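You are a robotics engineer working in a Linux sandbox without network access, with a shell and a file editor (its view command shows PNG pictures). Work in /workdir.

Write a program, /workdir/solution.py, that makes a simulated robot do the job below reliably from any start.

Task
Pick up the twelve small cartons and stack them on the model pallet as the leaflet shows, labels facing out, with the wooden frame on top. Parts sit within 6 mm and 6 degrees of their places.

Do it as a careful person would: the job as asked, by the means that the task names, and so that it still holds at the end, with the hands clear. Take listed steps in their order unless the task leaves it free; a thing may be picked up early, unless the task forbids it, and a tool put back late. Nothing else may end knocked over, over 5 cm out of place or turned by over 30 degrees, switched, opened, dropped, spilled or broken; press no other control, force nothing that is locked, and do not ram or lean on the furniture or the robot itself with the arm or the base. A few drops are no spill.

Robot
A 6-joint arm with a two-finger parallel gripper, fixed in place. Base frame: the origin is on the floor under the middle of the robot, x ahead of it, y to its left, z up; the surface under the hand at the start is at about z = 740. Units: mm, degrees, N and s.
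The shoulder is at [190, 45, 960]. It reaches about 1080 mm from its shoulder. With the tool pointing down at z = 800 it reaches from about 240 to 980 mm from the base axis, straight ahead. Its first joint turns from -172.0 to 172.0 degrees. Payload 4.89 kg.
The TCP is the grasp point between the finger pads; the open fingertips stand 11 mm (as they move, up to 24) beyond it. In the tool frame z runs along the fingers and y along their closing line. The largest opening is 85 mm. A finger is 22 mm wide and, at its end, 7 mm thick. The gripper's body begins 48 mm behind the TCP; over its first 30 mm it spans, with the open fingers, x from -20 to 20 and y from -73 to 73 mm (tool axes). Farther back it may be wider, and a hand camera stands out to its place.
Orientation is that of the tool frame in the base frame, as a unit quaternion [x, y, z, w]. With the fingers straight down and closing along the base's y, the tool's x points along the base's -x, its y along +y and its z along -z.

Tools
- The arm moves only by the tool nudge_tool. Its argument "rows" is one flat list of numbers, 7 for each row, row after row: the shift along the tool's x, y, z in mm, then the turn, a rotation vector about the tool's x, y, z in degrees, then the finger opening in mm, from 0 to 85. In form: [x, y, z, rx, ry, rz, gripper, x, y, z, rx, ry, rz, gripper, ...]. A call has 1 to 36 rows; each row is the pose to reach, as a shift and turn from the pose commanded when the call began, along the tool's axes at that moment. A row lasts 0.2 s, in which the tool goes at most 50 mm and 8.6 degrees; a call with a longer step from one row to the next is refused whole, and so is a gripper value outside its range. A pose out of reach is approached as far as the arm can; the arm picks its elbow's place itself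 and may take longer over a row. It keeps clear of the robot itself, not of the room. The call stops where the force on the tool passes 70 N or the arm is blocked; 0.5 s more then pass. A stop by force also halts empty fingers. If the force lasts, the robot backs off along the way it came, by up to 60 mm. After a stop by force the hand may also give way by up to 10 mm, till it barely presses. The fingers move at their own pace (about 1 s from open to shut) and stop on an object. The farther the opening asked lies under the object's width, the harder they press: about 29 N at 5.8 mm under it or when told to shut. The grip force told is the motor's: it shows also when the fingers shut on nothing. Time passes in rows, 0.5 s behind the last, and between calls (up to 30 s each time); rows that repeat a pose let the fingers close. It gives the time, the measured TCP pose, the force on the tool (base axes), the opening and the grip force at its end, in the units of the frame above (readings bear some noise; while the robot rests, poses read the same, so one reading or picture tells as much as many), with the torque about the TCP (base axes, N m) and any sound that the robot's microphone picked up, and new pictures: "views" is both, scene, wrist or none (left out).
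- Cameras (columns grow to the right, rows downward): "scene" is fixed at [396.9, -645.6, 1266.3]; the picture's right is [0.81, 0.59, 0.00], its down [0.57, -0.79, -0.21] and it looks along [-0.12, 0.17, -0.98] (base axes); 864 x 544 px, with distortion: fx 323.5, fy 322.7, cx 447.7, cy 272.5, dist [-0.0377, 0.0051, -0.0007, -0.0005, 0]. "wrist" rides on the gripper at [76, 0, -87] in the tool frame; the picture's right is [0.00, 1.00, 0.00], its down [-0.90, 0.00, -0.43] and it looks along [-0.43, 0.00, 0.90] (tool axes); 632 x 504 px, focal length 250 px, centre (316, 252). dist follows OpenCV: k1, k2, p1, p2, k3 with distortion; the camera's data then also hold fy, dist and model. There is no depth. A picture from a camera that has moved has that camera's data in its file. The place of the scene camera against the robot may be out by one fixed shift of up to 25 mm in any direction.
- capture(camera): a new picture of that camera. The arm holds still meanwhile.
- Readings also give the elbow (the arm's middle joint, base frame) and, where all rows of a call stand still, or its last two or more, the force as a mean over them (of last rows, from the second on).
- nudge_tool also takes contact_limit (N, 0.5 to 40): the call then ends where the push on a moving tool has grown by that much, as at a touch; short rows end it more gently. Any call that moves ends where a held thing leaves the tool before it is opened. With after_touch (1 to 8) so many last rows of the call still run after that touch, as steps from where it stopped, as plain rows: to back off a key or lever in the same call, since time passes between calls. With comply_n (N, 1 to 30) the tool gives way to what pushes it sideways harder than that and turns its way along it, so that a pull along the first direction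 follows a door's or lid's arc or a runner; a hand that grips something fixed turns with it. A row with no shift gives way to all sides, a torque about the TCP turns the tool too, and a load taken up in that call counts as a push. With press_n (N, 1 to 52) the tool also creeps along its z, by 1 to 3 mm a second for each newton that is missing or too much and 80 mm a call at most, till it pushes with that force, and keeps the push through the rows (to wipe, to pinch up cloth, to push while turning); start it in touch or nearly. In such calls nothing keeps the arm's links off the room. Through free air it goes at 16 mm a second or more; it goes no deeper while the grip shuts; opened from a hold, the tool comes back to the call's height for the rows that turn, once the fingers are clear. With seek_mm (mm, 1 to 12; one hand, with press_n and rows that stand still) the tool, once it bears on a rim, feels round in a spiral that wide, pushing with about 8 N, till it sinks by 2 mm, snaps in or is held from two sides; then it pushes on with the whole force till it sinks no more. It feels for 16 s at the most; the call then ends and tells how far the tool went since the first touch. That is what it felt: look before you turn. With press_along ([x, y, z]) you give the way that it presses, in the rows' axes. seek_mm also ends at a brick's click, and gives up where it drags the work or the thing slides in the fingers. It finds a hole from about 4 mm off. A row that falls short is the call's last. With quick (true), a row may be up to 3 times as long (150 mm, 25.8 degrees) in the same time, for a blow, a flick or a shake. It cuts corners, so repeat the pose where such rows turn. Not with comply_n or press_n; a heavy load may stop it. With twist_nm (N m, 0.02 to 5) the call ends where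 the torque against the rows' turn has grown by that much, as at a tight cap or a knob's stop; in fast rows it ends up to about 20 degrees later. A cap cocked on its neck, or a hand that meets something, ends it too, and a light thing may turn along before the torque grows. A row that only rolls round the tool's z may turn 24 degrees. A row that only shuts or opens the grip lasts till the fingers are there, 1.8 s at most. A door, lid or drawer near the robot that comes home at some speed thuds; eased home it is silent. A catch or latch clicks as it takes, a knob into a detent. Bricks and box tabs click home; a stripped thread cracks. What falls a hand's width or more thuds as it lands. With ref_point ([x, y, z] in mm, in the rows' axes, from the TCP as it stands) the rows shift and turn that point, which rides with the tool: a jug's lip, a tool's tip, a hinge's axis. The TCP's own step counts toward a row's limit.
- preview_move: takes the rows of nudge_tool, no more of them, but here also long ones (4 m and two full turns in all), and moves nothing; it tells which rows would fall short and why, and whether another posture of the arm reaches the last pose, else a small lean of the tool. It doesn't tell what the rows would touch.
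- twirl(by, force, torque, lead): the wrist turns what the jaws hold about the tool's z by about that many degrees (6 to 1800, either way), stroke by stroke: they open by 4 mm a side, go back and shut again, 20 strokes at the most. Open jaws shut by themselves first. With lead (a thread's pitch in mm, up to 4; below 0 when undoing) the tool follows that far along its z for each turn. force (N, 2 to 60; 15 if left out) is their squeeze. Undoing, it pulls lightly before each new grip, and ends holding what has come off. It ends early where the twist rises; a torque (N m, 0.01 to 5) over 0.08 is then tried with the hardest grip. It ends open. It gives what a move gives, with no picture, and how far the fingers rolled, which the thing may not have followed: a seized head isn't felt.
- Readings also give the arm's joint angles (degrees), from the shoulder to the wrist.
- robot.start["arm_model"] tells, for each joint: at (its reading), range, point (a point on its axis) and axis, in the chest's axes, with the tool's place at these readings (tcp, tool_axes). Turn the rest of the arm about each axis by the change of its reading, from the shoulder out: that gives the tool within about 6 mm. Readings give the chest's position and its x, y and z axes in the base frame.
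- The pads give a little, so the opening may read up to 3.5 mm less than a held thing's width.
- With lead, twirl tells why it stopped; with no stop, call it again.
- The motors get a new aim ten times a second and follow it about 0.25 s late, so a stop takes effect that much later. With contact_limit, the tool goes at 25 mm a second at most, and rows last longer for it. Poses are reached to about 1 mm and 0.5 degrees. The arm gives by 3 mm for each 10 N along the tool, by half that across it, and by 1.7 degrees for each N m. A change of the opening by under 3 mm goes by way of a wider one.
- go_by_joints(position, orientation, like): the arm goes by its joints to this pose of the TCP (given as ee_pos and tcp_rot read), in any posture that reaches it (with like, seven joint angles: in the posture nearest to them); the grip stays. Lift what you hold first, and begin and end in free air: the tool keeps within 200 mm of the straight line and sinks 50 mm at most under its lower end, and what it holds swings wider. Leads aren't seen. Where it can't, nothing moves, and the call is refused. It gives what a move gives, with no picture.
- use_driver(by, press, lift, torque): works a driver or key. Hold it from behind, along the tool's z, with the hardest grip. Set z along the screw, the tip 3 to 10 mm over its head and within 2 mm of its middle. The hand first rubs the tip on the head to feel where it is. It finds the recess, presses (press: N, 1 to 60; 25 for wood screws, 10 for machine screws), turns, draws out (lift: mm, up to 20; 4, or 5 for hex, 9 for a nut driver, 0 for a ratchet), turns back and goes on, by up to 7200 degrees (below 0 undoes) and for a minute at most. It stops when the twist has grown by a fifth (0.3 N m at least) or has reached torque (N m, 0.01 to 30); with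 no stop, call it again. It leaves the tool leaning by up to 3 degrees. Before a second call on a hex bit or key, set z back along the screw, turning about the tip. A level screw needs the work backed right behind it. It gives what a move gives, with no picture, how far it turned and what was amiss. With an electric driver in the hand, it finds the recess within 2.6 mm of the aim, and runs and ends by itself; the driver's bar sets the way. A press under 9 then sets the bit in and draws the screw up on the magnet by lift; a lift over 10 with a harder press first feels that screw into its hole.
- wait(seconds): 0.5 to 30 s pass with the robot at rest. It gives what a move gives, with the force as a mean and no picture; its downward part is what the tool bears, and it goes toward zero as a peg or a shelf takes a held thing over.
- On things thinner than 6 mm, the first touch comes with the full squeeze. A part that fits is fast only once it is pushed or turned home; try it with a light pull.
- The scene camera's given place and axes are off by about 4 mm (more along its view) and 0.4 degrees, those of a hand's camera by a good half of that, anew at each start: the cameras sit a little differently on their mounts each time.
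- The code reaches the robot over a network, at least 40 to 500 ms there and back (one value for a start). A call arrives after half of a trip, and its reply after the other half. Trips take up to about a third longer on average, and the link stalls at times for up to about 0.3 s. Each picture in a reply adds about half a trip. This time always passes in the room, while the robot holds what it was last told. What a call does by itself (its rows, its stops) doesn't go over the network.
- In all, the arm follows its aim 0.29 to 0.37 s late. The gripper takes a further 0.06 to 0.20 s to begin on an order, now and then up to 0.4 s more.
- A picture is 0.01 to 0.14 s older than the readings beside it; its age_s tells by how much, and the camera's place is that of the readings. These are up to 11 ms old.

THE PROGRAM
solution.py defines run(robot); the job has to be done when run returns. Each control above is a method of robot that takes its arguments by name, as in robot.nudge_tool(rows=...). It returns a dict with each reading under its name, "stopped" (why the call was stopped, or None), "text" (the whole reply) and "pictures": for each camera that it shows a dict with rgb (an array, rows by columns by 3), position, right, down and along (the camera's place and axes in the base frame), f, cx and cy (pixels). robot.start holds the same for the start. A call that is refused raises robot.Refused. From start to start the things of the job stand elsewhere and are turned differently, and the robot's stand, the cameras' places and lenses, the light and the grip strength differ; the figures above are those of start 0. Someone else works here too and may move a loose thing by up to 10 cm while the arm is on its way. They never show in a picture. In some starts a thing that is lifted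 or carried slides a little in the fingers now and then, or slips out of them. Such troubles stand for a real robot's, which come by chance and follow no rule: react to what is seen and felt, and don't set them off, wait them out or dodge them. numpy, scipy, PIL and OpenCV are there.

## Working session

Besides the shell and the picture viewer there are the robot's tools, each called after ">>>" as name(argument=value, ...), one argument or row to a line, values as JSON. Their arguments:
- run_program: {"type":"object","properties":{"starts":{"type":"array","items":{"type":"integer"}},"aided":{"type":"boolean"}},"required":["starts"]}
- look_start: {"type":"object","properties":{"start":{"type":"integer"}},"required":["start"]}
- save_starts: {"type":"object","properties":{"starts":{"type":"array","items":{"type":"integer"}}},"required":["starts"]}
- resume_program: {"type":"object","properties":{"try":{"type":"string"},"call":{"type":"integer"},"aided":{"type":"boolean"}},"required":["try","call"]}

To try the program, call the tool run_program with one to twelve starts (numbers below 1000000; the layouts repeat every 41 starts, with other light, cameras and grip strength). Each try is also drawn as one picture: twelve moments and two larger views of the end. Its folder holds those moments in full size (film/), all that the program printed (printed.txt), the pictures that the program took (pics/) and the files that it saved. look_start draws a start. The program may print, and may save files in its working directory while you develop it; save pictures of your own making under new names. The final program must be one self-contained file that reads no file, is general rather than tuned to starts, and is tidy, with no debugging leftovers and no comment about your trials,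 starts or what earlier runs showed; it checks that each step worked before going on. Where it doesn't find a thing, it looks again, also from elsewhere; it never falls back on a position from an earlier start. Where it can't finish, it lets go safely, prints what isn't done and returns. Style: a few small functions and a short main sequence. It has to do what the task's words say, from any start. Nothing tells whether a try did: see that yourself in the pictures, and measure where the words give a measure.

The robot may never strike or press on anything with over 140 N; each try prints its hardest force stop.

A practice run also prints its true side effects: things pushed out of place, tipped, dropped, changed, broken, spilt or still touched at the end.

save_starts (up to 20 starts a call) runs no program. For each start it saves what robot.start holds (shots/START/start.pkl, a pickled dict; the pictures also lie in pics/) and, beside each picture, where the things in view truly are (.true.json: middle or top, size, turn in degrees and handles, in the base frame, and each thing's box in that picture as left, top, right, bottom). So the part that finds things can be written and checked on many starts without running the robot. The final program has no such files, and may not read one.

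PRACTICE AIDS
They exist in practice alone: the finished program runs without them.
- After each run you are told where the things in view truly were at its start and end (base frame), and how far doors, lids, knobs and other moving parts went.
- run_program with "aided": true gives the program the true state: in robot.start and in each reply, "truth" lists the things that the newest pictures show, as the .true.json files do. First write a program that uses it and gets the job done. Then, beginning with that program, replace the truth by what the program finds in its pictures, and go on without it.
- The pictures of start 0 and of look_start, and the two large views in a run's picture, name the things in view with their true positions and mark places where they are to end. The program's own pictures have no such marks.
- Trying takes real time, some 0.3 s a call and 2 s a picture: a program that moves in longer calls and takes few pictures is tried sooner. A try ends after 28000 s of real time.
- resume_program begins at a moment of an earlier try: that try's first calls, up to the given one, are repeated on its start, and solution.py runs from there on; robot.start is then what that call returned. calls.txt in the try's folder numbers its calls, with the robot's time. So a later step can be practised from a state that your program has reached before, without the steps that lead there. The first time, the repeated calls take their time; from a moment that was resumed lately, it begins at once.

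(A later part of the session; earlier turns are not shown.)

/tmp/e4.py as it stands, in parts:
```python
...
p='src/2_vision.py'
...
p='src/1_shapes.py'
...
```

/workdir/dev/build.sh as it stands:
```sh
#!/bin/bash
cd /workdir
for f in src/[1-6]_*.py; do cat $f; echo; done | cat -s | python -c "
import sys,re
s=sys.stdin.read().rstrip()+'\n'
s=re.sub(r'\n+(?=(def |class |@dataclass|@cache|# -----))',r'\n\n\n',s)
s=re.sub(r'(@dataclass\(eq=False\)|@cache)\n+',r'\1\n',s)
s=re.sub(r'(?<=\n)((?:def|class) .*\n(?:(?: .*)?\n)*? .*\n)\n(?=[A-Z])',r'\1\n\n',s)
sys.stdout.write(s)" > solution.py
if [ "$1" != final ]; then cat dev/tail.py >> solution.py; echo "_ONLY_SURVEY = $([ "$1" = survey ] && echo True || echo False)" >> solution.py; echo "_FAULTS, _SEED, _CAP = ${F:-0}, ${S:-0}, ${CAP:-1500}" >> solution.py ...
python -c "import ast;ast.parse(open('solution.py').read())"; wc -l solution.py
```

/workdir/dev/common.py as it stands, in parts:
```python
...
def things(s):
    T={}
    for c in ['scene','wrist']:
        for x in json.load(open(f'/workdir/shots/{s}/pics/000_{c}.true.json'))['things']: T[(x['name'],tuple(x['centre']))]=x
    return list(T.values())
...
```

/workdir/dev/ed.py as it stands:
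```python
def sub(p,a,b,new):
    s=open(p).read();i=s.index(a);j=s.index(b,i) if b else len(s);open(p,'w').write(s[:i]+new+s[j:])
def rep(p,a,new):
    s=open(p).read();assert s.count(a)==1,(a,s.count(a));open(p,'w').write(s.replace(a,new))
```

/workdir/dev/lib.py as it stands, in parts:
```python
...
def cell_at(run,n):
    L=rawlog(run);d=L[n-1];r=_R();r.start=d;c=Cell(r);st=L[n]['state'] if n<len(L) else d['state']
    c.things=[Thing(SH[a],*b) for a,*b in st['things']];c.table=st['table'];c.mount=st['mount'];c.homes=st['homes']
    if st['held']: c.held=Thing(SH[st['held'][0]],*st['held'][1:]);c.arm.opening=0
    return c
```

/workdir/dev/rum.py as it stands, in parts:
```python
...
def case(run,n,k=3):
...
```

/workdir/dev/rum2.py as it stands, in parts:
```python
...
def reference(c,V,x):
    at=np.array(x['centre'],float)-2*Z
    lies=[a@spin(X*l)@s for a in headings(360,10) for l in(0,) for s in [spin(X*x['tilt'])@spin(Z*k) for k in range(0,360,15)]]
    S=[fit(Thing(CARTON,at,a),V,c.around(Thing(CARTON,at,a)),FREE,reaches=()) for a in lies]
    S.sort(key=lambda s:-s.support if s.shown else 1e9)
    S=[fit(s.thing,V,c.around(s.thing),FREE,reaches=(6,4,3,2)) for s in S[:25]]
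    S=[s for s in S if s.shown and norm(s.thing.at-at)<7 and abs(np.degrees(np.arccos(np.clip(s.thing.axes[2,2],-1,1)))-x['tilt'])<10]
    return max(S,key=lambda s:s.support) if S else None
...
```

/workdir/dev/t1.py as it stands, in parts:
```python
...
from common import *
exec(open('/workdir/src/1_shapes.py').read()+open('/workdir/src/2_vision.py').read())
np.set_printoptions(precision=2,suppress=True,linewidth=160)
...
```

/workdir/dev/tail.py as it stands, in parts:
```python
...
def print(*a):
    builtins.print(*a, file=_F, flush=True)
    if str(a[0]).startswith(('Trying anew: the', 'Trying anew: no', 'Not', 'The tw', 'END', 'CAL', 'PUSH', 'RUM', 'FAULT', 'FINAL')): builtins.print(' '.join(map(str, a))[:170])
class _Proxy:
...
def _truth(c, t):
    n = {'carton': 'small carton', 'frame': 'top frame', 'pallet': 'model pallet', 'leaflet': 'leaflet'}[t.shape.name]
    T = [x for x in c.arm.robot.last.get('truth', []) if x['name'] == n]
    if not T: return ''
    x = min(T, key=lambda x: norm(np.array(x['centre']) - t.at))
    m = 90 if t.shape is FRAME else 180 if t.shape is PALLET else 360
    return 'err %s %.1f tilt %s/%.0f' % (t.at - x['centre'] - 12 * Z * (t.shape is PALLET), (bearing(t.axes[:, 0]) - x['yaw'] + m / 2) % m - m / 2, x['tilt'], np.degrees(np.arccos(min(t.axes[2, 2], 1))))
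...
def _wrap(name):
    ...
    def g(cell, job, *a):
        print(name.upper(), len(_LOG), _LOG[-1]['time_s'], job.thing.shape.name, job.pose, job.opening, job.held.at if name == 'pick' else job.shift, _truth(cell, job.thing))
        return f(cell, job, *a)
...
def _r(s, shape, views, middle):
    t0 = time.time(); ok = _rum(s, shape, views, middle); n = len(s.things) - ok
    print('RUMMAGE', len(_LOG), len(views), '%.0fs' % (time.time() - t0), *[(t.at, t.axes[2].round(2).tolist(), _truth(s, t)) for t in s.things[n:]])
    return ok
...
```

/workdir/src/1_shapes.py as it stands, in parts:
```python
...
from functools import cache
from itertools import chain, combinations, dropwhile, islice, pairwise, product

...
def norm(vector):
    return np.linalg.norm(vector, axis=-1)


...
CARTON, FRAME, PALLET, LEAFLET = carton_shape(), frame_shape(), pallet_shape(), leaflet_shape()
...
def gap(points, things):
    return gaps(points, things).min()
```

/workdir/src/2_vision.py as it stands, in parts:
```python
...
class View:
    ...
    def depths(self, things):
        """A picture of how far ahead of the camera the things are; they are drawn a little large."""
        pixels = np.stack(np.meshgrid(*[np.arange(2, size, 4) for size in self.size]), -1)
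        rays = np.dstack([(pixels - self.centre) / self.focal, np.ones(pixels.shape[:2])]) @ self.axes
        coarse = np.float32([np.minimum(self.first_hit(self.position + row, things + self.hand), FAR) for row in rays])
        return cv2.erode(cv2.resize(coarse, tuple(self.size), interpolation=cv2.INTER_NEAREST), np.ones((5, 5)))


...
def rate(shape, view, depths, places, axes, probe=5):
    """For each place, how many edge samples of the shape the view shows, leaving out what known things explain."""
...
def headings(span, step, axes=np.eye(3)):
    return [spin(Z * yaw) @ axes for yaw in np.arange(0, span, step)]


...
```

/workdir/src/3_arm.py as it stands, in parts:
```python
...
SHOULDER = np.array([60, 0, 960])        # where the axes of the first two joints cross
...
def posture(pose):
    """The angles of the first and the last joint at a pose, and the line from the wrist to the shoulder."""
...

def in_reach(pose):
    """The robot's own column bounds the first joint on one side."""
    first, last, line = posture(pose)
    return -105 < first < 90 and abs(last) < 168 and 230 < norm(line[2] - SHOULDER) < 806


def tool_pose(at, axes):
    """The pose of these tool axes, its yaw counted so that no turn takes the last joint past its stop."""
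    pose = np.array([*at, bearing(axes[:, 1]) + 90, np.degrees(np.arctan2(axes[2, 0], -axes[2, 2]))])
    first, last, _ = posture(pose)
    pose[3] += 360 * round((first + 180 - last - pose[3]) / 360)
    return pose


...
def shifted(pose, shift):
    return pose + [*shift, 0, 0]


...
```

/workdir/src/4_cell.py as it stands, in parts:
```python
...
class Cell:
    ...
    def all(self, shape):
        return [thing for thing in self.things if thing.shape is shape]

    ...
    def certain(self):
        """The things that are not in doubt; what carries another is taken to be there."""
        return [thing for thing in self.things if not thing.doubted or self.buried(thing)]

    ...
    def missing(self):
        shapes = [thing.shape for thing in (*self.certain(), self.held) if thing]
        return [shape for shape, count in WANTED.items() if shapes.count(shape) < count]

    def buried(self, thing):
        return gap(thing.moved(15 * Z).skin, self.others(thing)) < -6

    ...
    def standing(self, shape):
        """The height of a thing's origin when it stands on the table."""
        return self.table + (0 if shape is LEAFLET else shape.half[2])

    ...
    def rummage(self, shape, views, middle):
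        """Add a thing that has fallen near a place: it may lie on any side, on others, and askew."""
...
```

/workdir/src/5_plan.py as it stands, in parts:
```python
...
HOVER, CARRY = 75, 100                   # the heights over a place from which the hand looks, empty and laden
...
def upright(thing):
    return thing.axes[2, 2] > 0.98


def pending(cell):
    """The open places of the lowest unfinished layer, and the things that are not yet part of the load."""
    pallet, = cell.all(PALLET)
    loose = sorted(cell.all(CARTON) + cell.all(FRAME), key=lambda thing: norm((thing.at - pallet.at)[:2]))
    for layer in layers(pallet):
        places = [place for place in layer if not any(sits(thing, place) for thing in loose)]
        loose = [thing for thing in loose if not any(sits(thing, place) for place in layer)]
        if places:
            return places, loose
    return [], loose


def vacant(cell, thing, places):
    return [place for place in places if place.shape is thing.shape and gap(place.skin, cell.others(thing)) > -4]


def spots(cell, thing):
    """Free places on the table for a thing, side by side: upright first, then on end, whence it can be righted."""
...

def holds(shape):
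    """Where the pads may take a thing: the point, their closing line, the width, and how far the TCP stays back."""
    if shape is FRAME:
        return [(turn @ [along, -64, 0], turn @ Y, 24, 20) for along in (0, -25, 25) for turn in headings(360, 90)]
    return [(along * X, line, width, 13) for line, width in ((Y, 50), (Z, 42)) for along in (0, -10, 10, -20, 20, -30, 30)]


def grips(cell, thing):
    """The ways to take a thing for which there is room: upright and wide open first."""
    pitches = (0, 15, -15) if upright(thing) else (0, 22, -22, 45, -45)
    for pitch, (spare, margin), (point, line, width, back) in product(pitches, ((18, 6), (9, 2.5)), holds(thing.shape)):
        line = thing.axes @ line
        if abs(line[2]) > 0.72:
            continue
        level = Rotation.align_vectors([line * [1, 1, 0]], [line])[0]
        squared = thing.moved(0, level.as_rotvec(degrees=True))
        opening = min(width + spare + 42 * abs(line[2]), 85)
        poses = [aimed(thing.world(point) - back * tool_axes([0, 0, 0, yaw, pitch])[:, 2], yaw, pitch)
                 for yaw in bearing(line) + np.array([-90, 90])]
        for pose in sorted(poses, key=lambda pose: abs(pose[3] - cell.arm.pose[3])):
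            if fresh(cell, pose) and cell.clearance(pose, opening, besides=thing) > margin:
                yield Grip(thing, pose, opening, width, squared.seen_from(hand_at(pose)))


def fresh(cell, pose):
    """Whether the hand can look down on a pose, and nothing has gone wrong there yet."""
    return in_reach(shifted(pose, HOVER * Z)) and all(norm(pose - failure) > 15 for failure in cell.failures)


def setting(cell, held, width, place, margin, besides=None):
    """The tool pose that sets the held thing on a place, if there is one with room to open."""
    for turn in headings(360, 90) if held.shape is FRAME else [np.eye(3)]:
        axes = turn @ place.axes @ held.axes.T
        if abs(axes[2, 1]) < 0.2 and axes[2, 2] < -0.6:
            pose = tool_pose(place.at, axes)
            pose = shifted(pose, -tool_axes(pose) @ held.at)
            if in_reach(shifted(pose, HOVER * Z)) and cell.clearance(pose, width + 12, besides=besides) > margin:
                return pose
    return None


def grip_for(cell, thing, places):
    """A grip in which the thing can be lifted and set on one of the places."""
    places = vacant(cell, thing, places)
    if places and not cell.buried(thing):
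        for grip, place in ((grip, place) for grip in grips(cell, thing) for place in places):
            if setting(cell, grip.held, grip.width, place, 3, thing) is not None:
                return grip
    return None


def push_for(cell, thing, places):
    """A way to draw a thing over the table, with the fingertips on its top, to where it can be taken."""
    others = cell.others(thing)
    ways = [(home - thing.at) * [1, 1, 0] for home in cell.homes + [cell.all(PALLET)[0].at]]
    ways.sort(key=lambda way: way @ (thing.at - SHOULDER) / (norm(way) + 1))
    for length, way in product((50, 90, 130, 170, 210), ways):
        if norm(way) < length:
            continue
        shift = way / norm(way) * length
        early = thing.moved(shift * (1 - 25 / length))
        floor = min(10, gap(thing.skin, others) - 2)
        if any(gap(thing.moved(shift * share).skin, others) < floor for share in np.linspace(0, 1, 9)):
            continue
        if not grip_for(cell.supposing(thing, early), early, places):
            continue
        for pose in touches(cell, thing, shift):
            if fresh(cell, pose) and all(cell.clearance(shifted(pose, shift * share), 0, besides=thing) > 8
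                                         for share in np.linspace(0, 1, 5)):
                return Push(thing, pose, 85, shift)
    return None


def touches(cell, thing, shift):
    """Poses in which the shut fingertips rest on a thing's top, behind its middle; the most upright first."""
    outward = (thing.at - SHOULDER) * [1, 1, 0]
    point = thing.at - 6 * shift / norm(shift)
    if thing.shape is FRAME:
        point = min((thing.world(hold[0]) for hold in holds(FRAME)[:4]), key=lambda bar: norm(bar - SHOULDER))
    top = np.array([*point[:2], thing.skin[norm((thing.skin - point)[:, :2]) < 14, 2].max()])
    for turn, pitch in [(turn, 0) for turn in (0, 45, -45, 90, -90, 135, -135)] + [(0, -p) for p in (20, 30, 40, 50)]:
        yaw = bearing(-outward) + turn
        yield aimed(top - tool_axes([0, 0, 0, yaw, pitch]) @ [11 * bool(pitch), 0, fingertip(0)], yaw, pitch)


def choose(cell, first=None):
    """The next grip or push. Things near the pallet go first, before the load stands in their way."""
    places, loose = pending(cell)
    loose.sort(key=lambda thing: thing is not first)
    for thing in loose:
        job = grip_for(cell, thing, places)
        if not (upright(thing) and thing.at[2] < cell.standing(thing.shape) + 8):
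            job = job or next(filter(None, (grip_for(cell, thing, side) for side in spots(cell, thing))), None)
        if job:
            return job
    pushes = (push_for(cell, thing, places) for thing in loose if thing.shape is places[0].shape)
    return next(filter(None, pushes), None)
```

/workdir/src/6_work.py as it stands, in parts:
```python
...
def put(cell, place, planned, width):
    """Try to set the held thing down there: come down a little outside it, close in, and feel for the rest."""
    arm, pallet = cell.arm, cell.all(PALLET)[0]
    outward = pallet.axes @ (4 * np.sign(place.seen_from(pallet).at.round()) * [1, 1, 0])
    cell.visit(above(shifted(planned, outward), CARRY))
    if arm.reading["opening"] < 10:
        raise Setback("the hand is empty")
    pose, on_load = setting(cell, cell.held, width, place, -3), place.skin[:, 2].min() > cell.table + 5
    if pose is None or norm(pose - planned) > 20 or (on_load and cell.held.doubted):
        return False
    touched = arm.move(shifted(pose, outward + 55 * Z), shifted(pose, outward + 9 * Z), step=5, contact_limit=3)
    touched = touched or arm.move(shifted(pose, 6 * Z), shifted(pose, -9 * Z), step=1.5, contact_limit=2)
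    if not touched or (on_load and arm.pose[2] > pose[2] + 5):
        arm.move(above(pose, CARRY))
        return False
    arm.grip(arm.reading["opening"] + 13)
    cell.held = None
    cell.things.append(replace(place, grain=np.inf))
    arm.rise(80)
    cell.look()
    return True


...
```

```bash
cd /workdir/dev; cat > rum8.py <<'E'
from rum2 import *
_sw=sweep
def sw(shape,views,known,places,lies):
    print('n',len(places),'nearest',norm(places-REF.at).min())
    def sc(p,a): return [round(float(rate(shape,v,v.depths(known),p[None],a)[0])) for v in views]
    print('own',sc(REF.at,REF.axes))
    near=places[norm(places-REF.at)<12]
    for g in islice(_sw(shape,views,known,near,lies),1): print('grid',g.at-REF.at,sc(g.at,g.axes))
    for g in islice(_sw(shape,views,known,places,lies),12): print(g.at-c.all(PALLET)[0].at,g.axes[2],sc(g.at,g.axes),'%.0f'%gap(g.skin,known))
    return iter(())
import lib; lib.sweep=sw
for run,n in [('015_start11',208),('015_start14',93)]:
    c,D,V,m,U=case(run,n);x=min(U,key=lambda x:norm(x['centre']-m));REF=reference(c,V,x).thing;print(m,REF.at);c.rummage(CARTON,V,m)
E
python rum8.py
```

```text
[ 490.7 -425.6  780. ] [ 407.53 -518.97  788.75]
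n 1486 nearest 5.401696334207084
own [16, 8, 7]
grid [3.17 4.37 9.85] [18, 1, 19]
[-124.15  -51.63   44.  ] [-0.93  0.    0.37] [17, 8, 19] 4
[ 37.85   2.37 104.  ] [0.37 0.   0.93] [23, 8, 7] -18
[ 10.85 -24.63 114.  ] [0.   0.37 0.93] [9, 6, 21] -20
[ 55.85 -24.63 104.  ] [ 0.   -0.93  0.37] [8, 12, 15] -10
[ 19.85  11.37 124.  ] [-0.37  0.    0.93] [23, 5, 8] -5
[-124.15  -51.63   14.  ] [-0.93  0.    0.37] [14, 0, 21] 3
[-115.15  -33.63   64.  ] [-0.37  0.    0.93] [16, 7, 11] -21
[  1.85  56.37 104.  ] [0.37 0.   0.93] [22, 6, 5] -18
[-52.15  11.37 154.  ] [0.93 0.   0.37] [27, 1, 4] -20
[-61.15 -15.63 144.  ] [0.   0.37 0.93] [5, 0, 26] -8
[-142.15  -69.63   24.  ] [-0.93  0.    0.37] [13, 8, 8] 35
[ 73.85  -6.63 104.  ] [ 0.   -0.93  0.37] [6, 18, 6] -10
[ 578.3 -495.8  780. ] [ 618.03 -314.82  791.7 ]
n 909 nearest 18.383719464458014
own [22, 12, 17]
[ 81.31 131.12  34.  ] [-1.  0.  0.] [15, 16, 21] 15
[ 81.31 131.12   4.  ] [-1.  0.  0.] [12, 12, 14] 15
[ 99.31 122.12  54.  ] [0.93 0.   0.37] [12, 4, 20] 7
[54.31 14.12 74.  ] [0.   0.93 0.37] [5, 30, 1] 1
[ 72.31 113.12  54.  ] [0.93 0.   0.37] [16, 9, 10] 10
[18.31 59.12 74.  ] [-0.37  0.    0.93] [-6, 28, 11] -6
[-26.69   5.12  84.  ] [0.37 0.   0.93] [1, 7, 25] 4
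[-44.69 -12.88  64.  ] [-0.37  0.    0.93] [27, 4, 1] -13
[  9.31 -39.88  64.  ] [0.   0.37 0.93] [29, 1, 2] -7
[ 27.31 -12.88  74.  ] [0.37 0.   0.93] [9, -2, 25] -6
[  0.31 -66.88  74.  ] [0.   0.37 0.93] [3, 5, 24] 3
[ 0.31  5.12 84.  ] [0.37 0.   0.93] [3, 22, 6] 4
```

```bash
cd /workdir; cat > /tmp/e7.py <<'E'
from ed import *
p='src/3_arm.py'
sub(p,'def in_reach','def tool_pose','''def in_reach(pose, spare=0):
    """The robot's own column bounds the first joint on one side."""
    first, last, line = posture(pose)
    return min(first + 107, 92 - first, 171 - abs(last), 290 - abs(norm(line[2] - SHOULDER) - 518.5)) > spare


''')
p='src/5_plan.py'
rep(p,'''def pending(''','''def settled(cell, thing):
    return upright(thing) and thing.at[2] < cell.standing(thing.shape) + 8


def pending(''')
rep(p,'''    return [(along * X, line, width, 13) for line, width in ((Y, 50), (Z, 42)) for along in (0, -10, 10, -20, 20, -30, 30)]
''','''    return [(along * X, line, width, back) for back in (13, 23) for line, width in ((Y, 50), (Z, 42))
            for along in (0, -10, 10, -20, 20, -30, 30)]
''')
rep(p,'return in_reach(shifted(pose, HOVER * Z)) and all','return in_reach(shifted(pose, HOVER * Z), 3) and all')
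rep(p,'if in_reach(shifted(pose, HOVER * Z)) and cell','if in_reach(shifted(pose, HOVER * Z), margin) and cell')
sub(p,'def grip_for','def push_for','''def grip_for(cell, thing, places):
    """A grip in which the thing can be set on one of the places or, where it lies amiss, on the table."""
    goals = chain([vacant(cell, thing, places)], [] if settled(cell, thing) else spots(cell, thing))
    for goal, ways in zip(filter(None, goals), tee(grips(cell, thing), 7)):
        for grip, place in ((grip, place) for grip in ways for place in goal):
            if setting(cell, grip.held, grip.width, place, 3, thing) is not None:
                return grip
    return None


''')
rep(p,'''    for turn, pitch in [(turn, 0) for turn in (0, 45, -45, 90, -90, 135, -135)] + [(0, -p) for p in (20, 30, 40, 50)]:
''','''    for pitch, turn in product((0, -20, -30, -40, -50), (0, 45, -45, 90, -90, 135, -135)):
''')
sub(p,'    for thing in loose:\n        job = grip_for',None,'''    loose = [thing for thing in loose if not cell.buried(thing)]
    for thing in loose:
        job = grip_for(cell, thing, places) or (None if settled(cell, thing) else push_for(cell, thing, places))
        if job:
            return job
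    pushes = (push_for(cell, thing, places) for thing in loose if thing.shape is places[0].shape)
    return next(filter(None, pushes), None)
''')
rep('src/1_shapes.py','pairwise, product','pairwise, product, tee')
E
PYTHONPATH=dev python /tmp/e7.py; sed -n '/^def setting/,/^def grip_for/p' src/5_plan.py; cd dev; cat > t13.py <<'E'
from lib import *
for run,n in [('015_start15',49),('015_start15',83),('015_start15',183),('015_start15',316),('015_start15',225),('014_start12',198),('014_start7',213),('015_start12',373),('015_start13',360),('015_start7',23)]:
    c=cell_at(run,n);t0=time.time();j=choose(c)
    print(run,n,'%.1fs'%(time.time()-t0),j and (type(j).__name__,j.thing.at,j.thing.axes[2],j.pose,j.opening,j[-1].at if isinstance(j,Grip) else j.shift),flush=True)
E
python t13.py
```

```text
def setting(cell, held, width, place, margin, besides=None):
    """The tool pose that sets the held thing on a place, if there is one with room to open."""
    for turn in headings(360, 90) if held.shape is FRAME else [np.eye(3)]:
        axes = turn @ place.axes @ held.axes.T
        if abs(axes[2, 1]) < 0.2 and axes[2, 2] < -0.6:
            pose = tool_pose(place.at, axes)
            pose = shifted(pose, -tool_axes(pose) @ held.at)
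            if in_reach(shifted(pose, HOVER * Z), margin) and cell.clearance(pose, width + 12, besides=besides) > margin:
                return pose
    return None


def grip_for(cell, thing, places):
015_start15 49 5.0s ('Push', array([ 402.48, -501.24,  763.3 ]), array([ 0.01,  1.  , -0.02]), array([ 402.95, -495.26,  812.74,  124.34,    0.  ]), 85, array([ -3.97, -49.84,  -0.  ]))
015_start15 83 0.0s ('Grip', array([ 389.7 , -506.99,  809.7 ]), array([-0.08, -0.03,  1.  ]), array([ 389.7 , -506.99,  822.7 ,  198.91,    0.  ]), np.float64(69.43386730244897), array([ 0.,  0., 13.]))
015_start15 183 0.1s ('Grip', array([ 397.89, -495.49,  811.22]), array([-0.02,  0.11,  0.99]), array([ 407.91, -512.79,  833.77,  119.94,    0.  ]), np.float64(63.42659893538233), array([19.99, -0.05, 22.55]))
015_start15 316 0.0s None
015_start15 225 2.1s ('Push', array([ 394.46, -497.34,  811.11]), array([-0.03,  0.12,  0.99]), array([ 400.36, -496.21,  858.26,  213.92,    0.  ]), 85, array([-49.11,  -9.4 ,  -0.  ]))
014_start12 198 0.0s ('Grip', array([ 478.38, -414.63,  828.15]), array([0., 0., 1.]), array([ 493.2 , -428.07,  841.15,  137.78,    0.  ]), np.float64(68.0), array([20.,  0., 13.]))
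014_start7 213 1.2s ('Grip', array([ 326.69, -490.3 ,  791.94]), array([ 0.58, -0.38,  0.72]), array([ 346.38, -504.79,  832.33,  126.83,    0.  ]), np.float64(83.83671465205391), array([23.4 , -7.08, 40.39]))
015_start12 373 0.4s ('Push', array([ 372.14, -892.71,  759.09]), array([0., 0., 1.]), array([ 375.01, -900.22,  806.62,  109.27,  -20.  ]), 85, array([-18.34,  46.52,   0.  ]))
015_start13 360 3.9s ('Push', array([ 490.96, -865.91,  759.9 ]), array([0., 0., 1.]), array([ 494.67, -873.05,  807.44,  116.46,  -20.  ]), 85, array([-41.99,  79.6 ,   0.  ]))
015_start7 23 0.0s ('Grip', array([ 517.53, -575.85,  758.97]), array([0., 0., 1.]), array([ 517.53, -575.85,  771.97,  204.26,    0.  ]), np.float64(68.0), array([ 0.,  0., 13.]))
```

```bash
cd /workdir; sed -i 's/    cell.visit(above(shifted(planned, outward), CARRY))/    cell.visit(above(planned, CARRY))/' src/6_work.py; cd dev; cat > t14.py <<'E'
from rum import *
for run,n in [('015_start15',316),('014_start12',488),('014_start7',313),('014_start10',227)]:
    c,D,V,m,U=case(run,n)
    while CARTON in c.missing() and c.rummage(CARTON,V,m): print('found',c.things[-1].at-c.all(PALLET)[0].at,c.things[-1].axes[2])
    c.things=c.certain();t0=time.time();j=choose(c)
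    print(run,n,'%.1fs'%(time.time()-t0),j and (type(j).__name__,j.thing.at-c.all(PALLET)[0].at,j.thing.axes[2],j.pose,j.opening,j[-1].at if isinstance(j,Grip) else j.shift),flush=True)
E
python t14.py
```

```text
found [-105.2   -66.03   -0.53] [0.   1.   0.07]
015_start15 316 3.1s ('Push', array([-105.2 ,  -66.03,   -0.53]), array([0.  , 1.  , 0.07]), array([ 400.63, -494.94,  816.46,  214.08,  -20.  ]), 85, array([-43.64,  24.4 ,  -0.  ]))
found [82.44 81.29  3.09] [-0.01 -0.94 -0.34]
014_start12 488 4.8s ('Push', array([82.44, 81.29,  3.09]), array([-0.01, -0.94, -0.34]), array([ 539.16, -387.52,  825.41,   51.78,  -20.  ]), 85, array([66.29, 60.87, -0.  ]))
found [-101.42  -57.89   25.92] [ 0.48 -0.37  0.8 ]
found [ -86.03 -110.81    0.04] [-0.03 -1.   -0.  ]
014_start7 313 1.6s ('Grip', array([-101.42,  -57.89,   25.92]), array([ 0.48, -0.37,  0.8 ]), array([ 348.13, -501.28,  828.24,  133.3 ,    0.  ]), np.float64(83.5321049703176), array([25.73, -5.71, 37.33]))
found [-104.97  -78.21   24.79] [ 0.47  0.87 -0.16]
014_start10 227 1.3s ('Grip', array([-104.97,  -78.21,   24.79]), array([ 0.47,  0.87, -0.16]), array([ 328.22, -588.12,  806.49,  117.84,   22.  ]), np.float64(66.59515779658835), array([ 6.37,  0.75, 20.67]))
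```

```bash
cd /workdir; cat > /tmp/e8.py <<'E'
from ed import *
p='src/5_plan.py'
sub(p,'def holds','        line = thing.axes @ line','''def holds(shape):
    """Where the pads may take a thing: the point, their closing line and the width."""
    if shape is FRAME:
        return [(turn @ [along, -64, 0], turn @ Y, 24) for along in (0, -25, 25) for turn in headings(360, 90)]
    return [(along * X, line, width) for line, width in ((Y, 50), (Z, 42)) for along in (0, -10, 10, -20, 20, -30, 30)]


def grips(cell, thing):
    """The ways to take a thing for which there is room: upright, deep and wide open first."""
    pitches = (0, 15, -15) if upright(thing) else (0, 22, -22, 45, -45)
    backs = (20,) if thing.shape is FRAME else (13, 23)
    rooms = ((18, 6), (9, 2.5))
    for pitch, back, (spare, margin), (point, line, width) in product(pitches, backs, rooms, holds(thing.shape)):
''')
p='dev/tail.py'
rep(p,"job.pose, job.opening, job.held.at","job.pose, round(job.opening), job.held.at")
rep(p,"*[(t.at, t.axes[2].round(2).tolist(), _truth(s, t)) for t in s.things[n:]])","shape.name[0], *['%s %s %s' % (t.at.round(), t.axes[2].round(1), _truth(s, t)) for t in s.things[n:]])")
rep(p,"'CAL', 'PUSH', 'RUM', 'FAULT', 'FINAL')):","'PUSH', 'FAULT', 'FINAL')) or a[0] == 'RUMMAGE' and len(a) > 5:")
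E
PYTHONPATH=dev python /tmp/e8.py; cd dev;  export OMP_NUM_THREADS=1; (python t3.py 0; python t3.py 1) > o1.txt & (python t3.py 2; python t3.py 3) > o2.txt; wait; cat o1.txt o2.txt | cut -c1-230 | grep -E '!!|MISS|Err'; cd ..; F=3 S=1 CAP=2000 dev/build.sh
```

```text
9 5.7s c4/1:0.96 c2/1:0.93 c4/0:0.99 c4/1:1.00 c2/0:1.00 c2/1:1.00 c2/0:0.97 c3/0:1.00 MISS c g2.5 m0.76 s1.00 MISS p g2.9 m0.92 s0.63
37 4.1s p4/0:0.96 c4/1:0.87 c4/0:0.99 c4/0:0.99 c4/0:1.00 c2/1:0.98 MISS c g1.5 m0.77 s0.77 MISS l g2.9 m0.99 s0.74
6 4.4s p7/0:0.94 c6/0:0.93 c4/1:1.00 c3/1:0.99 c2/0:0.98 c5/1:0.92 MISS c g2.4 m0.76 s0.66
34 8.8s c5/0:0.97 c4/0:0.94 c4/0:0.99 c3/0:0.91 c1/1:0.99 c3/0:0.95 c5/0:0.94 MISS p g2.9 m0.93 s0.65
15 5.3s p7/0:0.94 c2/0:0.99 c3/0:0.87 c3/0:0.96 c4/0:0.94 c5/0:0.97 c4/0:0.98 c5/0:0.97 c9/0:1.00 MISS c g2.5 m0.74 s0.63
31 4.7s c4/1:0.97 c9/1:0.91 c8/0:0.90 !!c9/1:0.87
1196 solution.py
```

>>> run_program(
  starts=[14,15,16,17,20,21,22,24],
  aided=true,
)

```text
start 14: the program ran to its end; ended at 692 s after 290 calls; force stops 0; side effects: none; picture: runs/016_start14/film.png
truly, at the start (base frame, mm): small carton middle [467.0, -294.0, 761.0], turned 153.0 degrees; small carton middle [366.0, -396.0, 761.0], turned 89.0 degrees; small carton middle [286.0, -502.0, 761.0], turned -29.0 degrees; small carton middle [526.0, -652.0, 761.0], turned -49.0 degrees; small carton middle [216.0, -644.0, 761.0], turned -94.0 degrees; small carton middle [455.0, -727.0, 761.0], turned 123.0 degrees; small carton middle [362.0, -664.0, 761.0], turned -128.0 degrees; small carton middle [348.0, -837.0, 761.0], turned 106.0 degrees; small carton middle [611.0, -264.0, 761.0], turned 42.0 degrees; small carton middle [720.0, -492.0, 761.0],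 turned 70.0 degrees; small carton middle [698.0, -320.0, 761.0], turned -37.0 degrees; small carton middle [876.0, -453.0, 761.0], turned -132.0 degrees; top frame middle [774.0, -86.0, 748.0], turned 102.0 degrees; model pallet middle [534.0, -463.0, 755.0], turned -135.0 degrees
truly, at the end (base frame, mm): small carton middle [480.0, -482.0, 788.0], turned -45.0 degrees; small carton middle [553.0, -518.0, 788.0], turned 45.0 degrees; small carton middle [552.0, -409.0, 830.0], turned 135.0 degrees; small carton middle [515.0, -409.0, 788.0], turned -135.0 degrees; small carton middle [516.0, -408.0, 872.0], turned -135.0 degrees; small carton middle [478.0, -481.0, 872.0], turned -45.0 degrees; small carton middle [516.0, -519.0, 830.0], turned -45.0 degrees; small carton middle [588.0, -446.0, 872.0], turned 135.0 degrees; small carton middle [589.0, -480.0, 830.0], turned 45.0 degrees; small carton middle [589.0, -445.0, 788.0], turned 135.0 degrees; small carton middle [480.0, -445.0, 830.0], turned -135.0 degrees; small carton middle [552.0, -518.0, 872.0], turned 45.0 degrees; top frame middle [534.0, -464.0, 901.0], turned 135.0 degrees; model pallet middle [534.0, -463.0, 755.0], turned -135.0 degrees; leaflet middle [728.0, -736.0, 873.0], turned -139.0 degrees
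FAULT 58 2 r 54
RUMMAGE 68 3 36s c [ 598. -452.  786.] [-0.  0.  1.] err [ 0.1 -0.7 -1.8] -0.5 tilt 0/0
FAULT 129 6 r 110
RUMMAGE 139 3 21s c [ 347. -409.  760.] [-0. -0. -1.] err [ 0.2 -0.6 -1.3] 0.7 tilt 180/179
FAULT 188 7 r 120
PUSH 255 617.4 carton [ 882.8 -458.5  806.6  150.9  -20. ] 85 [-40.6  29.2   0. ] err [ 0.2 -1.  -1.9] 0.4 tilt 0/0
The twelve cartons and the frame are stacked.
END 290 691.6 real 922 cpu 102

start 15: the program ran to its end; ended at 680 s after 299 calls; force stops 0; side effects: none; picture: runs/016_start15/film.png
truly, at the start (base frame, mm): small carton middle [264.0, -424.0, 761.0], turned 147.0 degrees; small carton middle [305.0, -543.0, 761.0], turned -117.0 degrees; small carton middle [397.0, -580.0, 761.0], turned 35.0 degrees; small carton middle [490.0, -657.0, 761.0], turned 72.0 degrees; small carton middle [128.0, -551.0, 761.0], turned -71.0 degrees; small carton middle [196.0, -648.0, 761.0], turned 37.0 degrees; small carton middle [269.0, -686.0, 761.0], turned -132.0 degrees; small carton middle [384.0, -828.0, 761.0], turned -142.0 degrees; small carton middle [518.0, -173.0, 761.0], turned -110.0 degrees; small carton middle [610.0, -267.0, 761.0], turned 72.0 degrees; small carton middle [786.0, -367.0, 761.0], turned -31.0 degrees; small carton middle [384.0, -331.0, 761.0], turned 44.0 degrees; top frame middle [732.0, -90.0, 748.0], turned 11.0 degrees; model pallet middle [499.0, -428.0, 755.0], turned -135.0 degrees
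truly, at the end (base frame, mm): small carton middle [515.0, -372.0, 830.0], turned 135.0 degrees; small carton middle [517.0, -483.0, 788.0], turned 45.0 degrees; small carton middle [482.0, -372.0, 788.0], turned -135.0 degrees; small carton middle [553.0, -409.0, 872.0], turned 135.0 degrees; small carton middle [482.0, -373.0, 872.0], turned -135.0 degrees; small carton middle [443.0, -445.0, 872.0], turned -45.0 degrees; small carton middle [517.0, -482.0, 872.0], turned 45.0 degrees; small carton middle [444.0, -410.0, 830.0], turned -135.0 degrees; small carton middle [554.0, -410.0, 788.0], turned 135.0 degrees; small carton middle [480.0, -481.0, 830.0], turned -45.0 degrees; small carton middle [443.0, -445.0, 788.0], turned -45.0 degrees; top frame middle [498.0, -428.0, 901.0], turned 46.0 degrees; model pallet middle [499.0, -428.0, 755.0], turned -135.0 degrees; leaflet middle [725.0, -692.0, 873.0], turned -130.0 degrees
FAULT 66 3 r 116
FAULT 177 10 r 105
FAULT 210 11 r 116
RUMMAGE 220 3 41s c [ 536. -676.  759.] [-0. -0. -1.] err [ 0.6  0.6 -1.8] -0.3 tilt 180/178
The twelve cartons and the frame are stacked.
END 299 679.6 real 920 cpu 82

start 16: the program ran to its end; ended at 934 s after 380 calls; force stops 0; side effects: none; picture: runs/016_start16/film.png
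truly, at the start (base frame, mm): small carton middle [339.0, -463.0, 761.0], turned 127.0 degrees; small carton middle [361.0, -599.0, 761.0], turned -157.0 degrees; small carton middle [440.0, -637.0, 761.0], turned 46.0 degrees; small carton middle [522.0, -694.0, 761.0], turned -5.0 degrees; small carton middle [193.0, -631.0, 761.0], turned -44.0 degrees; small carton middle [277.0, -545.0, 761.0], turned 37.0 degrees; small carton middle [372.0, -844.0, 761.0], turned 61.0 degrees; small carton middle [184.0, -761.0, 761.0], turned -75.0 degrees; small carton middle [618.0, -299.0, 761.0], turned 80.0 degrees; small carton middle [449.0, -392.0, 761.0], turned 26.0 degrees; small carton middle [750.0, -376.0, 761.0], turned 86.0 degrees; small carton middle [776.0, -500.0, 761.0], turned 46.0 degrees; top frame middle [802.0, -151.0, 748.0], turned -154.0 degrees; model pallet middle [569.0, -499.0, 755.0], turned -135.0 degrees
truly, at the end (base frame, mm): small carton middle [514.0, -517.0, 872.0], turned -45.0 degrees; small carton middle [551.0, -552.0, 830.0], turned -45.0 degrees; small carton middle [551.0, -444.0, 788.0], turned -135.0 degrees; small carton middle [623.0, -480.0, 788.0], turned 136.0 degrees; small carton middle [622.0, -480.0, 872.0], turned 135.0 degrees; small carton middle [588.0, -442.0, 830.0], turned 135.0 degrees; small carton middle [552.0, -444.0, 872.0], turned -135.0 degrees; small carton middle [587.0, -555.0, 872.0], turned 45.0 degrees; small carton middle [588.0, -553.0, 788.0], turned 45.0 degrees; small carton middle [515.0, -516.0, 788.0], turned -45.0 degrees; small carton middle [622.0, -517.0, 830.0], turned 45.0 degrees; small carton middle [514.0, -482.0, 830.0], turned -135.0 degrees; top frame middle [569.0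, -497.0, 901.0], turned -135.0 degrees; model pallet middle [569.0, -499.0, 755.0], turned -135.0 degrees; leaflet middle [864.0, -645.0, 873.0], turned -142.0 degrees
FAULT 84 4 r 77
RUMMAGE 94 3 35s c [ 707. -534.  762.] [ 0.  1. -0.] err [-0.6  0.9 -2.8] 0.3 tilt 90/92
RUMMAGE 103 3 40s c [ 657. -613.  763.] [ 0.   1.  -0.1] err [-1.3  1.2 -2.4] -0.0 tilt 90/95
FAULT 158 5 r 72
RUMMAGE 168 3 44s c [ 701. -415.  788.] [-1.  -0.   0.1] err [ 1.8  2.7 -1.9] 160.6 tilt 90/86
The twelve cartons and the frame are stacked.
END 380 933.9 real 1253 cpu 173

start 17: the program ran to its end; ended at 968 s after 362 calls; force stops 0; side effects: pl carton1 was dropped, not set down; pl carton8 was dropped, not set down; pl carton10 was dropped, not set down; picture: runs/016_start17/film.png
truly, at the start (base frame, mm): small carton middle [309.0, -474.0, 761.0], turned -128.0 degrees; small carton middle [406.0, -506.0, 761.0], turned 39.0 degrees; small carton middle [367.0, -322.0, 761.0], turned -168.0 degrees; small carton middle [600.0, -568.0, 761.0], turned -144.0 degrees; small carton middle [130.0, -597.0, 761.0], turned -103.0 degrees; small carton middle [468.0, -625.0, 761.0], turned -85.0 degrees; small carton middle [279.0, -663.0, 761.0], turned 174.0 degrees; small carton middle [385.0, -771.0, 761.0], turned -113.0 degrees; small carton middle [463.0, -203.0, 761.0], turned 106.0 degrees; small carton middle [709.0, -61.0, 761.0], turned 63.0 degrees; small carton middle [637.0, -229.0, 761.0], turned -11.0 degrees; small carton middle [737.0, -292.0, 761.0], turned 61.0 degrees; top frame middle [922.0, -241.0, 748.0], turned 47.0 degrees; model pallet middle [534.0, -392.0, 755.0], turned -135.0 degrees
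truly, at the end (base frame, mm): small carton middle [590.0, -373.0, 872.0], turned 136.0 degrees; small carton middle [479.0, -409.0, 788.0], turned -45.0 degrees; small carton middle [550.0, -447.0, 872.0], turned 45.0 degrees; small carton middle [551.0, -337.0, 830.0], turned 135.0 degrees; small carton middle [518.0, -447.0, 830.0], turned -45.0 degrees; small carton middle [515.0, -340.0, 872.0], turned -135.0 degrees; small carton middle [589.0, -409.0, 830.0], turned 45.0 degrees; small carton middle [478.0, -409.0, 872.0], turned -45.0 degrees; small carton middle [552.0, -448.0, 788.0], turned 45.0 degrees; small carton middle [479.0, -373.0, 830.0], turned -135.0 degrees; top frame middle [535.0, -392.0, 901.0], turned 45.0 degrees; model pallet middle [534.0, -392.0, 755.0], turned -135.0 degrees
FAULT 105 6 r 94
FAULT 150 8 r 73
RUMMAGE 161 3 29s c [ 549. -235.  765.] [-0.  -1.  -0.1] err [ 0.9 -0.8 -1.7] 0.7 tilt 95/96
FAULT 220 9 r 69
RUMMAGE 230 3 35s c [ 507. -568.  763.] [-0. -1.  0.] err [ 0.1 -0.3 -2. ] 0.1 tilt 90/88
PUSH 326 879.4 carton [ 427.4 -467.6  806.6  217.5  -20. ] 85 [-50.   -1.9   0. ] err [ 0.8 -0.1 -1.9] 0.4 tilt 0/0
The twelve cartons and the frame are stacked.
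END 362 967.5 real 1281 cpu 144

start 20: the program ran to its end; ended at 685 s after 297 calls; force stops 0; side effects: none; picture: runs/016_start20/film.png
truly, at the start (base frame, mm): small carton middle [258.0, -496.0, 761.0], turned -127.0 degrees; small carton middle [370.0, -378.0, 761.0], turned -14.0 degrees; small carton middle [370.0, -579.0, 761.0], turned 142.0 degrees; small carton middle [506.0, -656.0, 761.0], turned 39.0 degrees; small carton middle [117.0, -628.0, 761.0], turned 121.0 degrees; small carton middle [210.0, -691.0, 761.0], turned 39.0 degrees; small carton middle [304.0, -784.0, 761.0], turned -104.0 degrees; small carton middle [443.0, -830.0, 761.0], turned 142.0 degrees; small carton middle [600.0, -146.0, 761.0], turned 61.0 degrees; small carton middle [631.0, -252.0, 761.0], turned 49.0 degrees; small carton middle [783.0, -420.0, 761.0], turned 104.0 degrees; small carton middle [712.0, -527.0, 761.0], turned -120.0 degrees; top frame middle [831.0, -213.0, 748.0], turned -112.0 degrees; model pallet middle [534.0, -463.0, 755.0], turned -135.0 degrees
truly, at the end (base frame, mm): small carton middle [516.0, -517.0, 830.0], turned -45.0 degrees; small carton middle [478.0, -479.0, 788.0], turned -45.0 degrees; small carton middle [589.0, -445.0, 788.0], turned 135.0 degrees; small carton middle [553.0, -518.0, 788.0], turned 45.0 degrees; small carton middle [553.0, -518.0, 872.0], turned 45.0 degrees; small carton middle [589.0, -445.0, 872.0], turned 135.0 degrees; small carton middle [518.0, -407.0, 872.0], turned -135.0 degrees; small carton middle [480.0, -481.0, 872.0], turned -45.0 degrees; small carton middle [552.0, -408.0, 830.0], turned 135.0 degrees; small carton middle [480.0, -445.0, 830.0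], turned -135.0 degrees; small carton middle [517.0, -408.0, 788.0], turned -135.0 degrees; top frame middle [534.0, -464.0, 901.0], turned -135.0 degrees; model pallet middle [534.0, -463.0, 755.0], turned -135.0 degrees; leaflet middle [762.0, -715.0, 873.0], turned -138.0 degrees
FAULT 69 2 r 108
RUMMAGE 79 3 41s c [ 530. -612.  775.] [ 0.3 -0.   0.9] err [ 0.9  2.  -1.6] -0.4 tilt 20/20
FAULT 104 3 r 75
RUMMAGE 114 3 35s c [ 565. -631.  763.] [ 0.   1.  -0.1] err [ 0.8  1.3 -1.6] 0.3 tilt 90/93
FAULT 175 5 r 130
The twelve cartons and the frame are stacked.
END 297 684.6 real 925 cpu 106

start 21: the program ran to its end; ended at 1083 s after 369 calls; force stops 0; side effects: pl frame was dropped, not set down; pl carton4 was dropped, not set down; pl carton8 was dropped, not set down; picture: runs/016_start21/film.png
truly, at the start (base frame, mm): small carton middle [247.0, -536.0, 761.0], turned -142.0 degrees; small carton middle [255.0, -664.0, 761.0], turned -127.0 degrees; small carton middle [354.0, -705.0, 761.0], turned 30.0 degrees; small carton middle [461.0, -755.0, 761.0], turned -174.0 degrees; small carton middle [38.0, -723.0, 761.0], turned 91.0 degrees; small carton middle [168.0, -799.0, 761.0], turned 40.0 degrees; small carton middle [110.0, -642.0, 761.0], turned -51.0 degrees; small carton middle [260.0, -869.0, 761.0], turned -88.0 degrees; small carton middle [364.0, -398.0, 761.0], turned -101.0 degrees; small carton middle [767.0, -348.0, 761.0], turned 153.0 degrees; small carton middle [657.0, -436.0, 761.0], turned -102.0 degrees; small carton middle [596.0, -632.0, 761.0], turned -163.0 degrees; top frame middle [733.0, -150.0, 748.0], turned 49.0 degrees; model pallet middle [463.0, -534.0, 755.0], turned -135.0 degrees
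truly, at the end (base frame, mm): small carton middle [518.0, -550.0, 830.0], turned 44.0 degrees; small carton middle [408.0, -514.0, 830.0], turned -135.0 degrees; small carton middle [482.0, -588.0, 872.0], turned 45.0 degrees; small carton middle [518.0, -518.0, 872.0], turned 135.0 degrees; small carton middle [410.0, -551.0, 872.0], turned -45.0 degrees; small carton middle [445.0, -479.0, 872.0], turned -135.0 degrees; small carton middle [447.0, -479.0, 788.0], turned -135.0 degrees; small carton middle [445.0, -590.0, 830.0], turned -45.0 degrees; small carton middle [409.0, -551.0, 788.0], turned -45.0 degrees; top frame middle [462.0, -535.0, 901.0], turned 45.0 degrees; model pallet middle [463.0, -534.0, 755.0], turned -135.0 degrees; leaflet middle [689.0, -779.0, 873.0], turned -134.0 degrees
FAULT 109 5 r 104
RUMMAGE 119 3 29s c [ 464. -735.  764.] [ 0. -1. -0.] err [-1.   1.3 -1. ] 0.4 tilt 90/91
RUMMAGE 136 3 25s c [ 462. -735.  765.] [-0. -1. -0.] err [-0.2  1.  -0.4] -0.5 tilt 90/91
RUMMAGE 166 3 33s c [ 464. -754.  789.] [ 1.  0. -0.] err [-0.5  0.9 -1.4] 168.5 tilt 90/90
FAULT 243 9 r 63
RUMMAGE 260 3 25s c [ 286. -620.  760.] [-0. -0. -1.] err [ 0.5  0.5 -0.6] 179.5 tilt 180/179
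RUMMAGE 295 3 23s c [ 451. -478.  870.] [ 0. -0.  1.] err [ 0.5 -0.1 -2. ] 0.1 tilt 0/2
FAULT 344 12 r 107
The twelve cartons and the frame are stacked.
END 369 1083.2 real 1401 cpu 222

start 22: the program ran to its end; ended at 991 s after 382 calls; force stops 0; side effects: pl carton5 was dropped, not set down; pl carton4 was dropped, not set down; pl carton12 was dropped, not set down; pl carton10 was dropped, not set down; picture: runs/016_start22/film.png
truly, at the start (base frame, mm): small carton middle [342.0, -492.0, 761.0], turned 9.0 degrees; small carton middle [385.0, -621.0, 761.0], turned -149.0 degrees; small carton middle [600.0, -703.0, 761.0], turned 5.0 degrees; small carton middle [395.0, -768.0, 761.0], turned -141.0 degrees; small carton middle [268.0, -598.0, 761.0], turned 14.0 degrees; small carton middle [180.0, -741.0, 761.0], turned 58.0 degrees; small carton middle [242.0, -792.0, 761.0], turned -139.0 degrees; small carton middle [382.0, -897.0, 761.0], turned -127.0 degrees; small carton middle [617.0, -279.0, 761.0], turned -9.0 degrees; small carton middle [482.0, -351.0, 761.0], turned -62.0 degrees; small carton middle [687.0, -601.0, 761.0], turned 57.0 degrees; small carton middle [725.0, -444.0, 761.0], turned 132.0 degrees; top frame middle [888.0, -282.0, 748.0], turned 53.0 degrees
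truly, at the end (base frame, mm): small carton middle [553.0, -589.0, 788.0], turned 45.0 degrees; small carton middle [481.0, -551.0, 788.0], turned -45.0 degrees; small carton middle [588.0, -516.0, 788.0], turned 136.0 degrees; small carton middle [479.0, -516.0, 830.0], turned -135.0 degrees; small carton middle [516.0, -588.0, 830.0], turned -45.0 degrees; small carton middle [589.0, -517.0, 872.0], turned 135.0 degrees; small carton middle [516.0, -479.0, 872.0], turned -135.0 degrees; small carton middle [479.0, -552.0, 872.0], turned -45.0 degrees; small carton middle [552.0, -479.0, 830.0], turned 135.0 degrees; small carton middle [588.0, -551.0, 830.0], turned 45.0 degrees; small carton middle [516.0, -480.0, 788.0], turned -135.0 degrees; small carton middle [552.0, -589.0, 872.0], turned 45.0 degrees; top frame middle [535.0, -534.0, 901.0], turned 45.0 degrees; model pallet middle [534.0, -534.0, 755.0], turned -135.0 degrees; leaflet middle [785.0, -779.0, 873.0], turned -132.0 degrees
FAULT 84 3 r 68
RUMMAGE 101 3 25s c [ 410. -368.  759.] [-0. -0. -1.] err [ 1.1  0.2 -2.2] 0.0 tilt 180/180
FAULT 212 6 r 77
RUMMAGE 222 3 36s c [ 417. -630.  788.] [ 1. -0.  0.] err [ 0.5  0.6 -2.1] 64.1 tilt 90/90
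FAULT 265 7 r 123
PUSH 348 911.1 carton [ 650.7 -483.7  806.1   51.1  -20. ] 85 [-14.4  88.8   0. ] err [ 2.   2.8 -4.5] -0.1 tilt 4/0
The twelve cartons and the frame are stacked.
END 382 990.8 real 1245 cpu 154

start 24: the program crashed; ended at 2005 s after 575 calls; force stops 0; side effects: pl carton5 on the floor; picture: runs/016_start24/film.png
truly, at the start (base frame, mm): small carton middle [212.0, -415.0, 761.0], turned 143.0 degrees; small carton middle [187.0, -543.0, 761.0], turned -129.0 degrees; small carton middle [286.0, -586.0, 761.0], turned -163.0 degrees; small carton middle [370.0, -683.0, 761.0], turned -60.0 degrees; small carton middle [51.0, -566.0, 761.0], turned 146.0 degrees; small carton middle [99.0, -658.0, 761.0], turned 49.0 degrees; small carton middle [139.0, -763.0, 761.0], turned -108.0 degrees; small carton middle [322.0, -847.0, 761.0], turned -55.0 degrees; small carton middle [283.0, -334.0, 761.0], turned -59.0 degrees; small carton middle [420.0, -251.0, 761.0], turned 59.0 degrees; small carton middle [568.0, -238.0, 761.0], turned 155.0 degrees; small carton middle [679.0, -340.0, 761.0], turned -38.0 degrees; top frame middle [691.0, -135.0, 748.0], turned -41.0 degrees; model pallet middle [392.0, -463.0, 755.0], turned -135.0 degrees
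truly, at the end (base frame, mm): small carton middle [448.0, -448.0, 788.0], turned 135.0 degrees; small carton middle [447.0, -479.0, 830.0], turned 45.0 degrees; small carton middle [340.0, -482.0, 788.0], turned -45.0 degrees; small carton middle [410.0, -408.0, 830.0], turned 135.0 degrees; small carton middle [337.0, -482.0, 872.0], turned -44.0 degrees; small carton middle [449.0, -447.0, 872.0], turned 135.0 degrees; small carton middle [371.0, -409.0, 872.0], turned -135.0 degrees; small carton middle [374.0, -409.0, 788.0], turned -134.0 degrees; small carton middle [411.0, -518.0, 788.0], turned 45.0 degrees; small carton middle [338.0, -444.0, 830.0], turned -135.0 degrees; small carton middle [374.0, -519.0, 830.0], turned -45.0 degrees; top frame middle [691.0, -135.0, 748.0], turned -41.0 degrees; model pallet middle [392.0, -463.0, 755.0], turned -135.0 degrees; leaflet middle [646.0, -686.0, 873.0], turned -129.0 degrees; parts bin middle [265.0, -1114.0, 778.0], turned -132.0 degrees
FAULT 60 2 r 86
RUMMAGE 70 3 34s c [ 272. -363.  788.] [-1. -0. -0.] err [ 0.5 -0.1 -1.9] -122.4 tilt 90/90
Trying anew: the fingers did not close on the carton
FAULT 200 9 r 92
FAULT 275 10 r 70
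RUMMAGE 292 3 26s c [ 298. -676.  764.] [ 0.  1. -0.] err [ 0.  -0.5 -1. ] 0.4 tilt 90/92
END 575 2005.3 real 2796 cpu 761
Traceback (most recent call last):
  File "solution.py", line 1191, in run
    try: _run(_Proxy(robot))
         ~~~~^^^^^^^^^^^^^^^
  File "solution.py", line 1082, in run
    stack(cell)
    ~~~~~^^^^^^
  File "solution.py", line 1054, in stack
    take_stock(cell)
    ~~~~~~~~~~^^^^^^
  File "solution.py", line 1043, in take_stock
    search(cell)
    ~~~~~~^^^^^^
  File "solution.py", line 772, in search
    views = views_around(cell, middle, [(0, 0, 0, 210), (-90, -10, 0, 210), (90, -10, 0, 210)])
  File "solution.py", line 745, in views_around
    views.append(cell.glance(aimed(at + pull * (SHOULDER - at) * [1, 1, 0], yaw, pitch) for pull in (0, 0.1, 0.2, 0.3)))
                 ~~~~~~~~~~~^^^^^^^^^^^^^^^^^^^^^^^^^^^^^^^^^^^^^^^^^^^^^^^^^^^^^^^^^^^^^^^^^^^^^^^^^^^^^^^^^^^^^^^^^^^
  File "solution.py", line 720, in glance
    self.arm.move(*self.route(pose))
    ~~~~~~~~~~~~~^^^^^^^^^^^^^^^^^^^
  File "solution.py", line 523, in move
    if self.send([[*p.at, *Rotation.from_matrix(p.axes).as_rotvec(degrees=True)] for p in part], **options):
       ~~~~~~~~~^^^^^^^^^^^^^^^^^^^^^^^^^^^^^^^^^^^^^^^^^^^^^^^^^^^^^^^^^^^^^^^^^^^^^^^^^^^^^^^^^^^^^^^^^^^
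  File "solution.py", line 510, in send
    self.reading = self.robot.nudge_tool(rows=[float(x) for row in rows for x in (*row, self.opening)], **options)
                   ~~~~~~~~~~~~~~~~~~~~~^^^^^^^^^^^^^^^^^^^^^^^^^^^^^^^^^^^^^^^^^^^^^^^^^^^^^^^^^^^^^^^^^^^^^^^^^^
  File "solution.py", line 1113, in call
    if d['time_s'] > _CAP: raise RuntimeError('time cap')
                           ^^^^^^^^^^^^^^^^^^^^^^^^^^^^^^
RuntimeError: time cap
```

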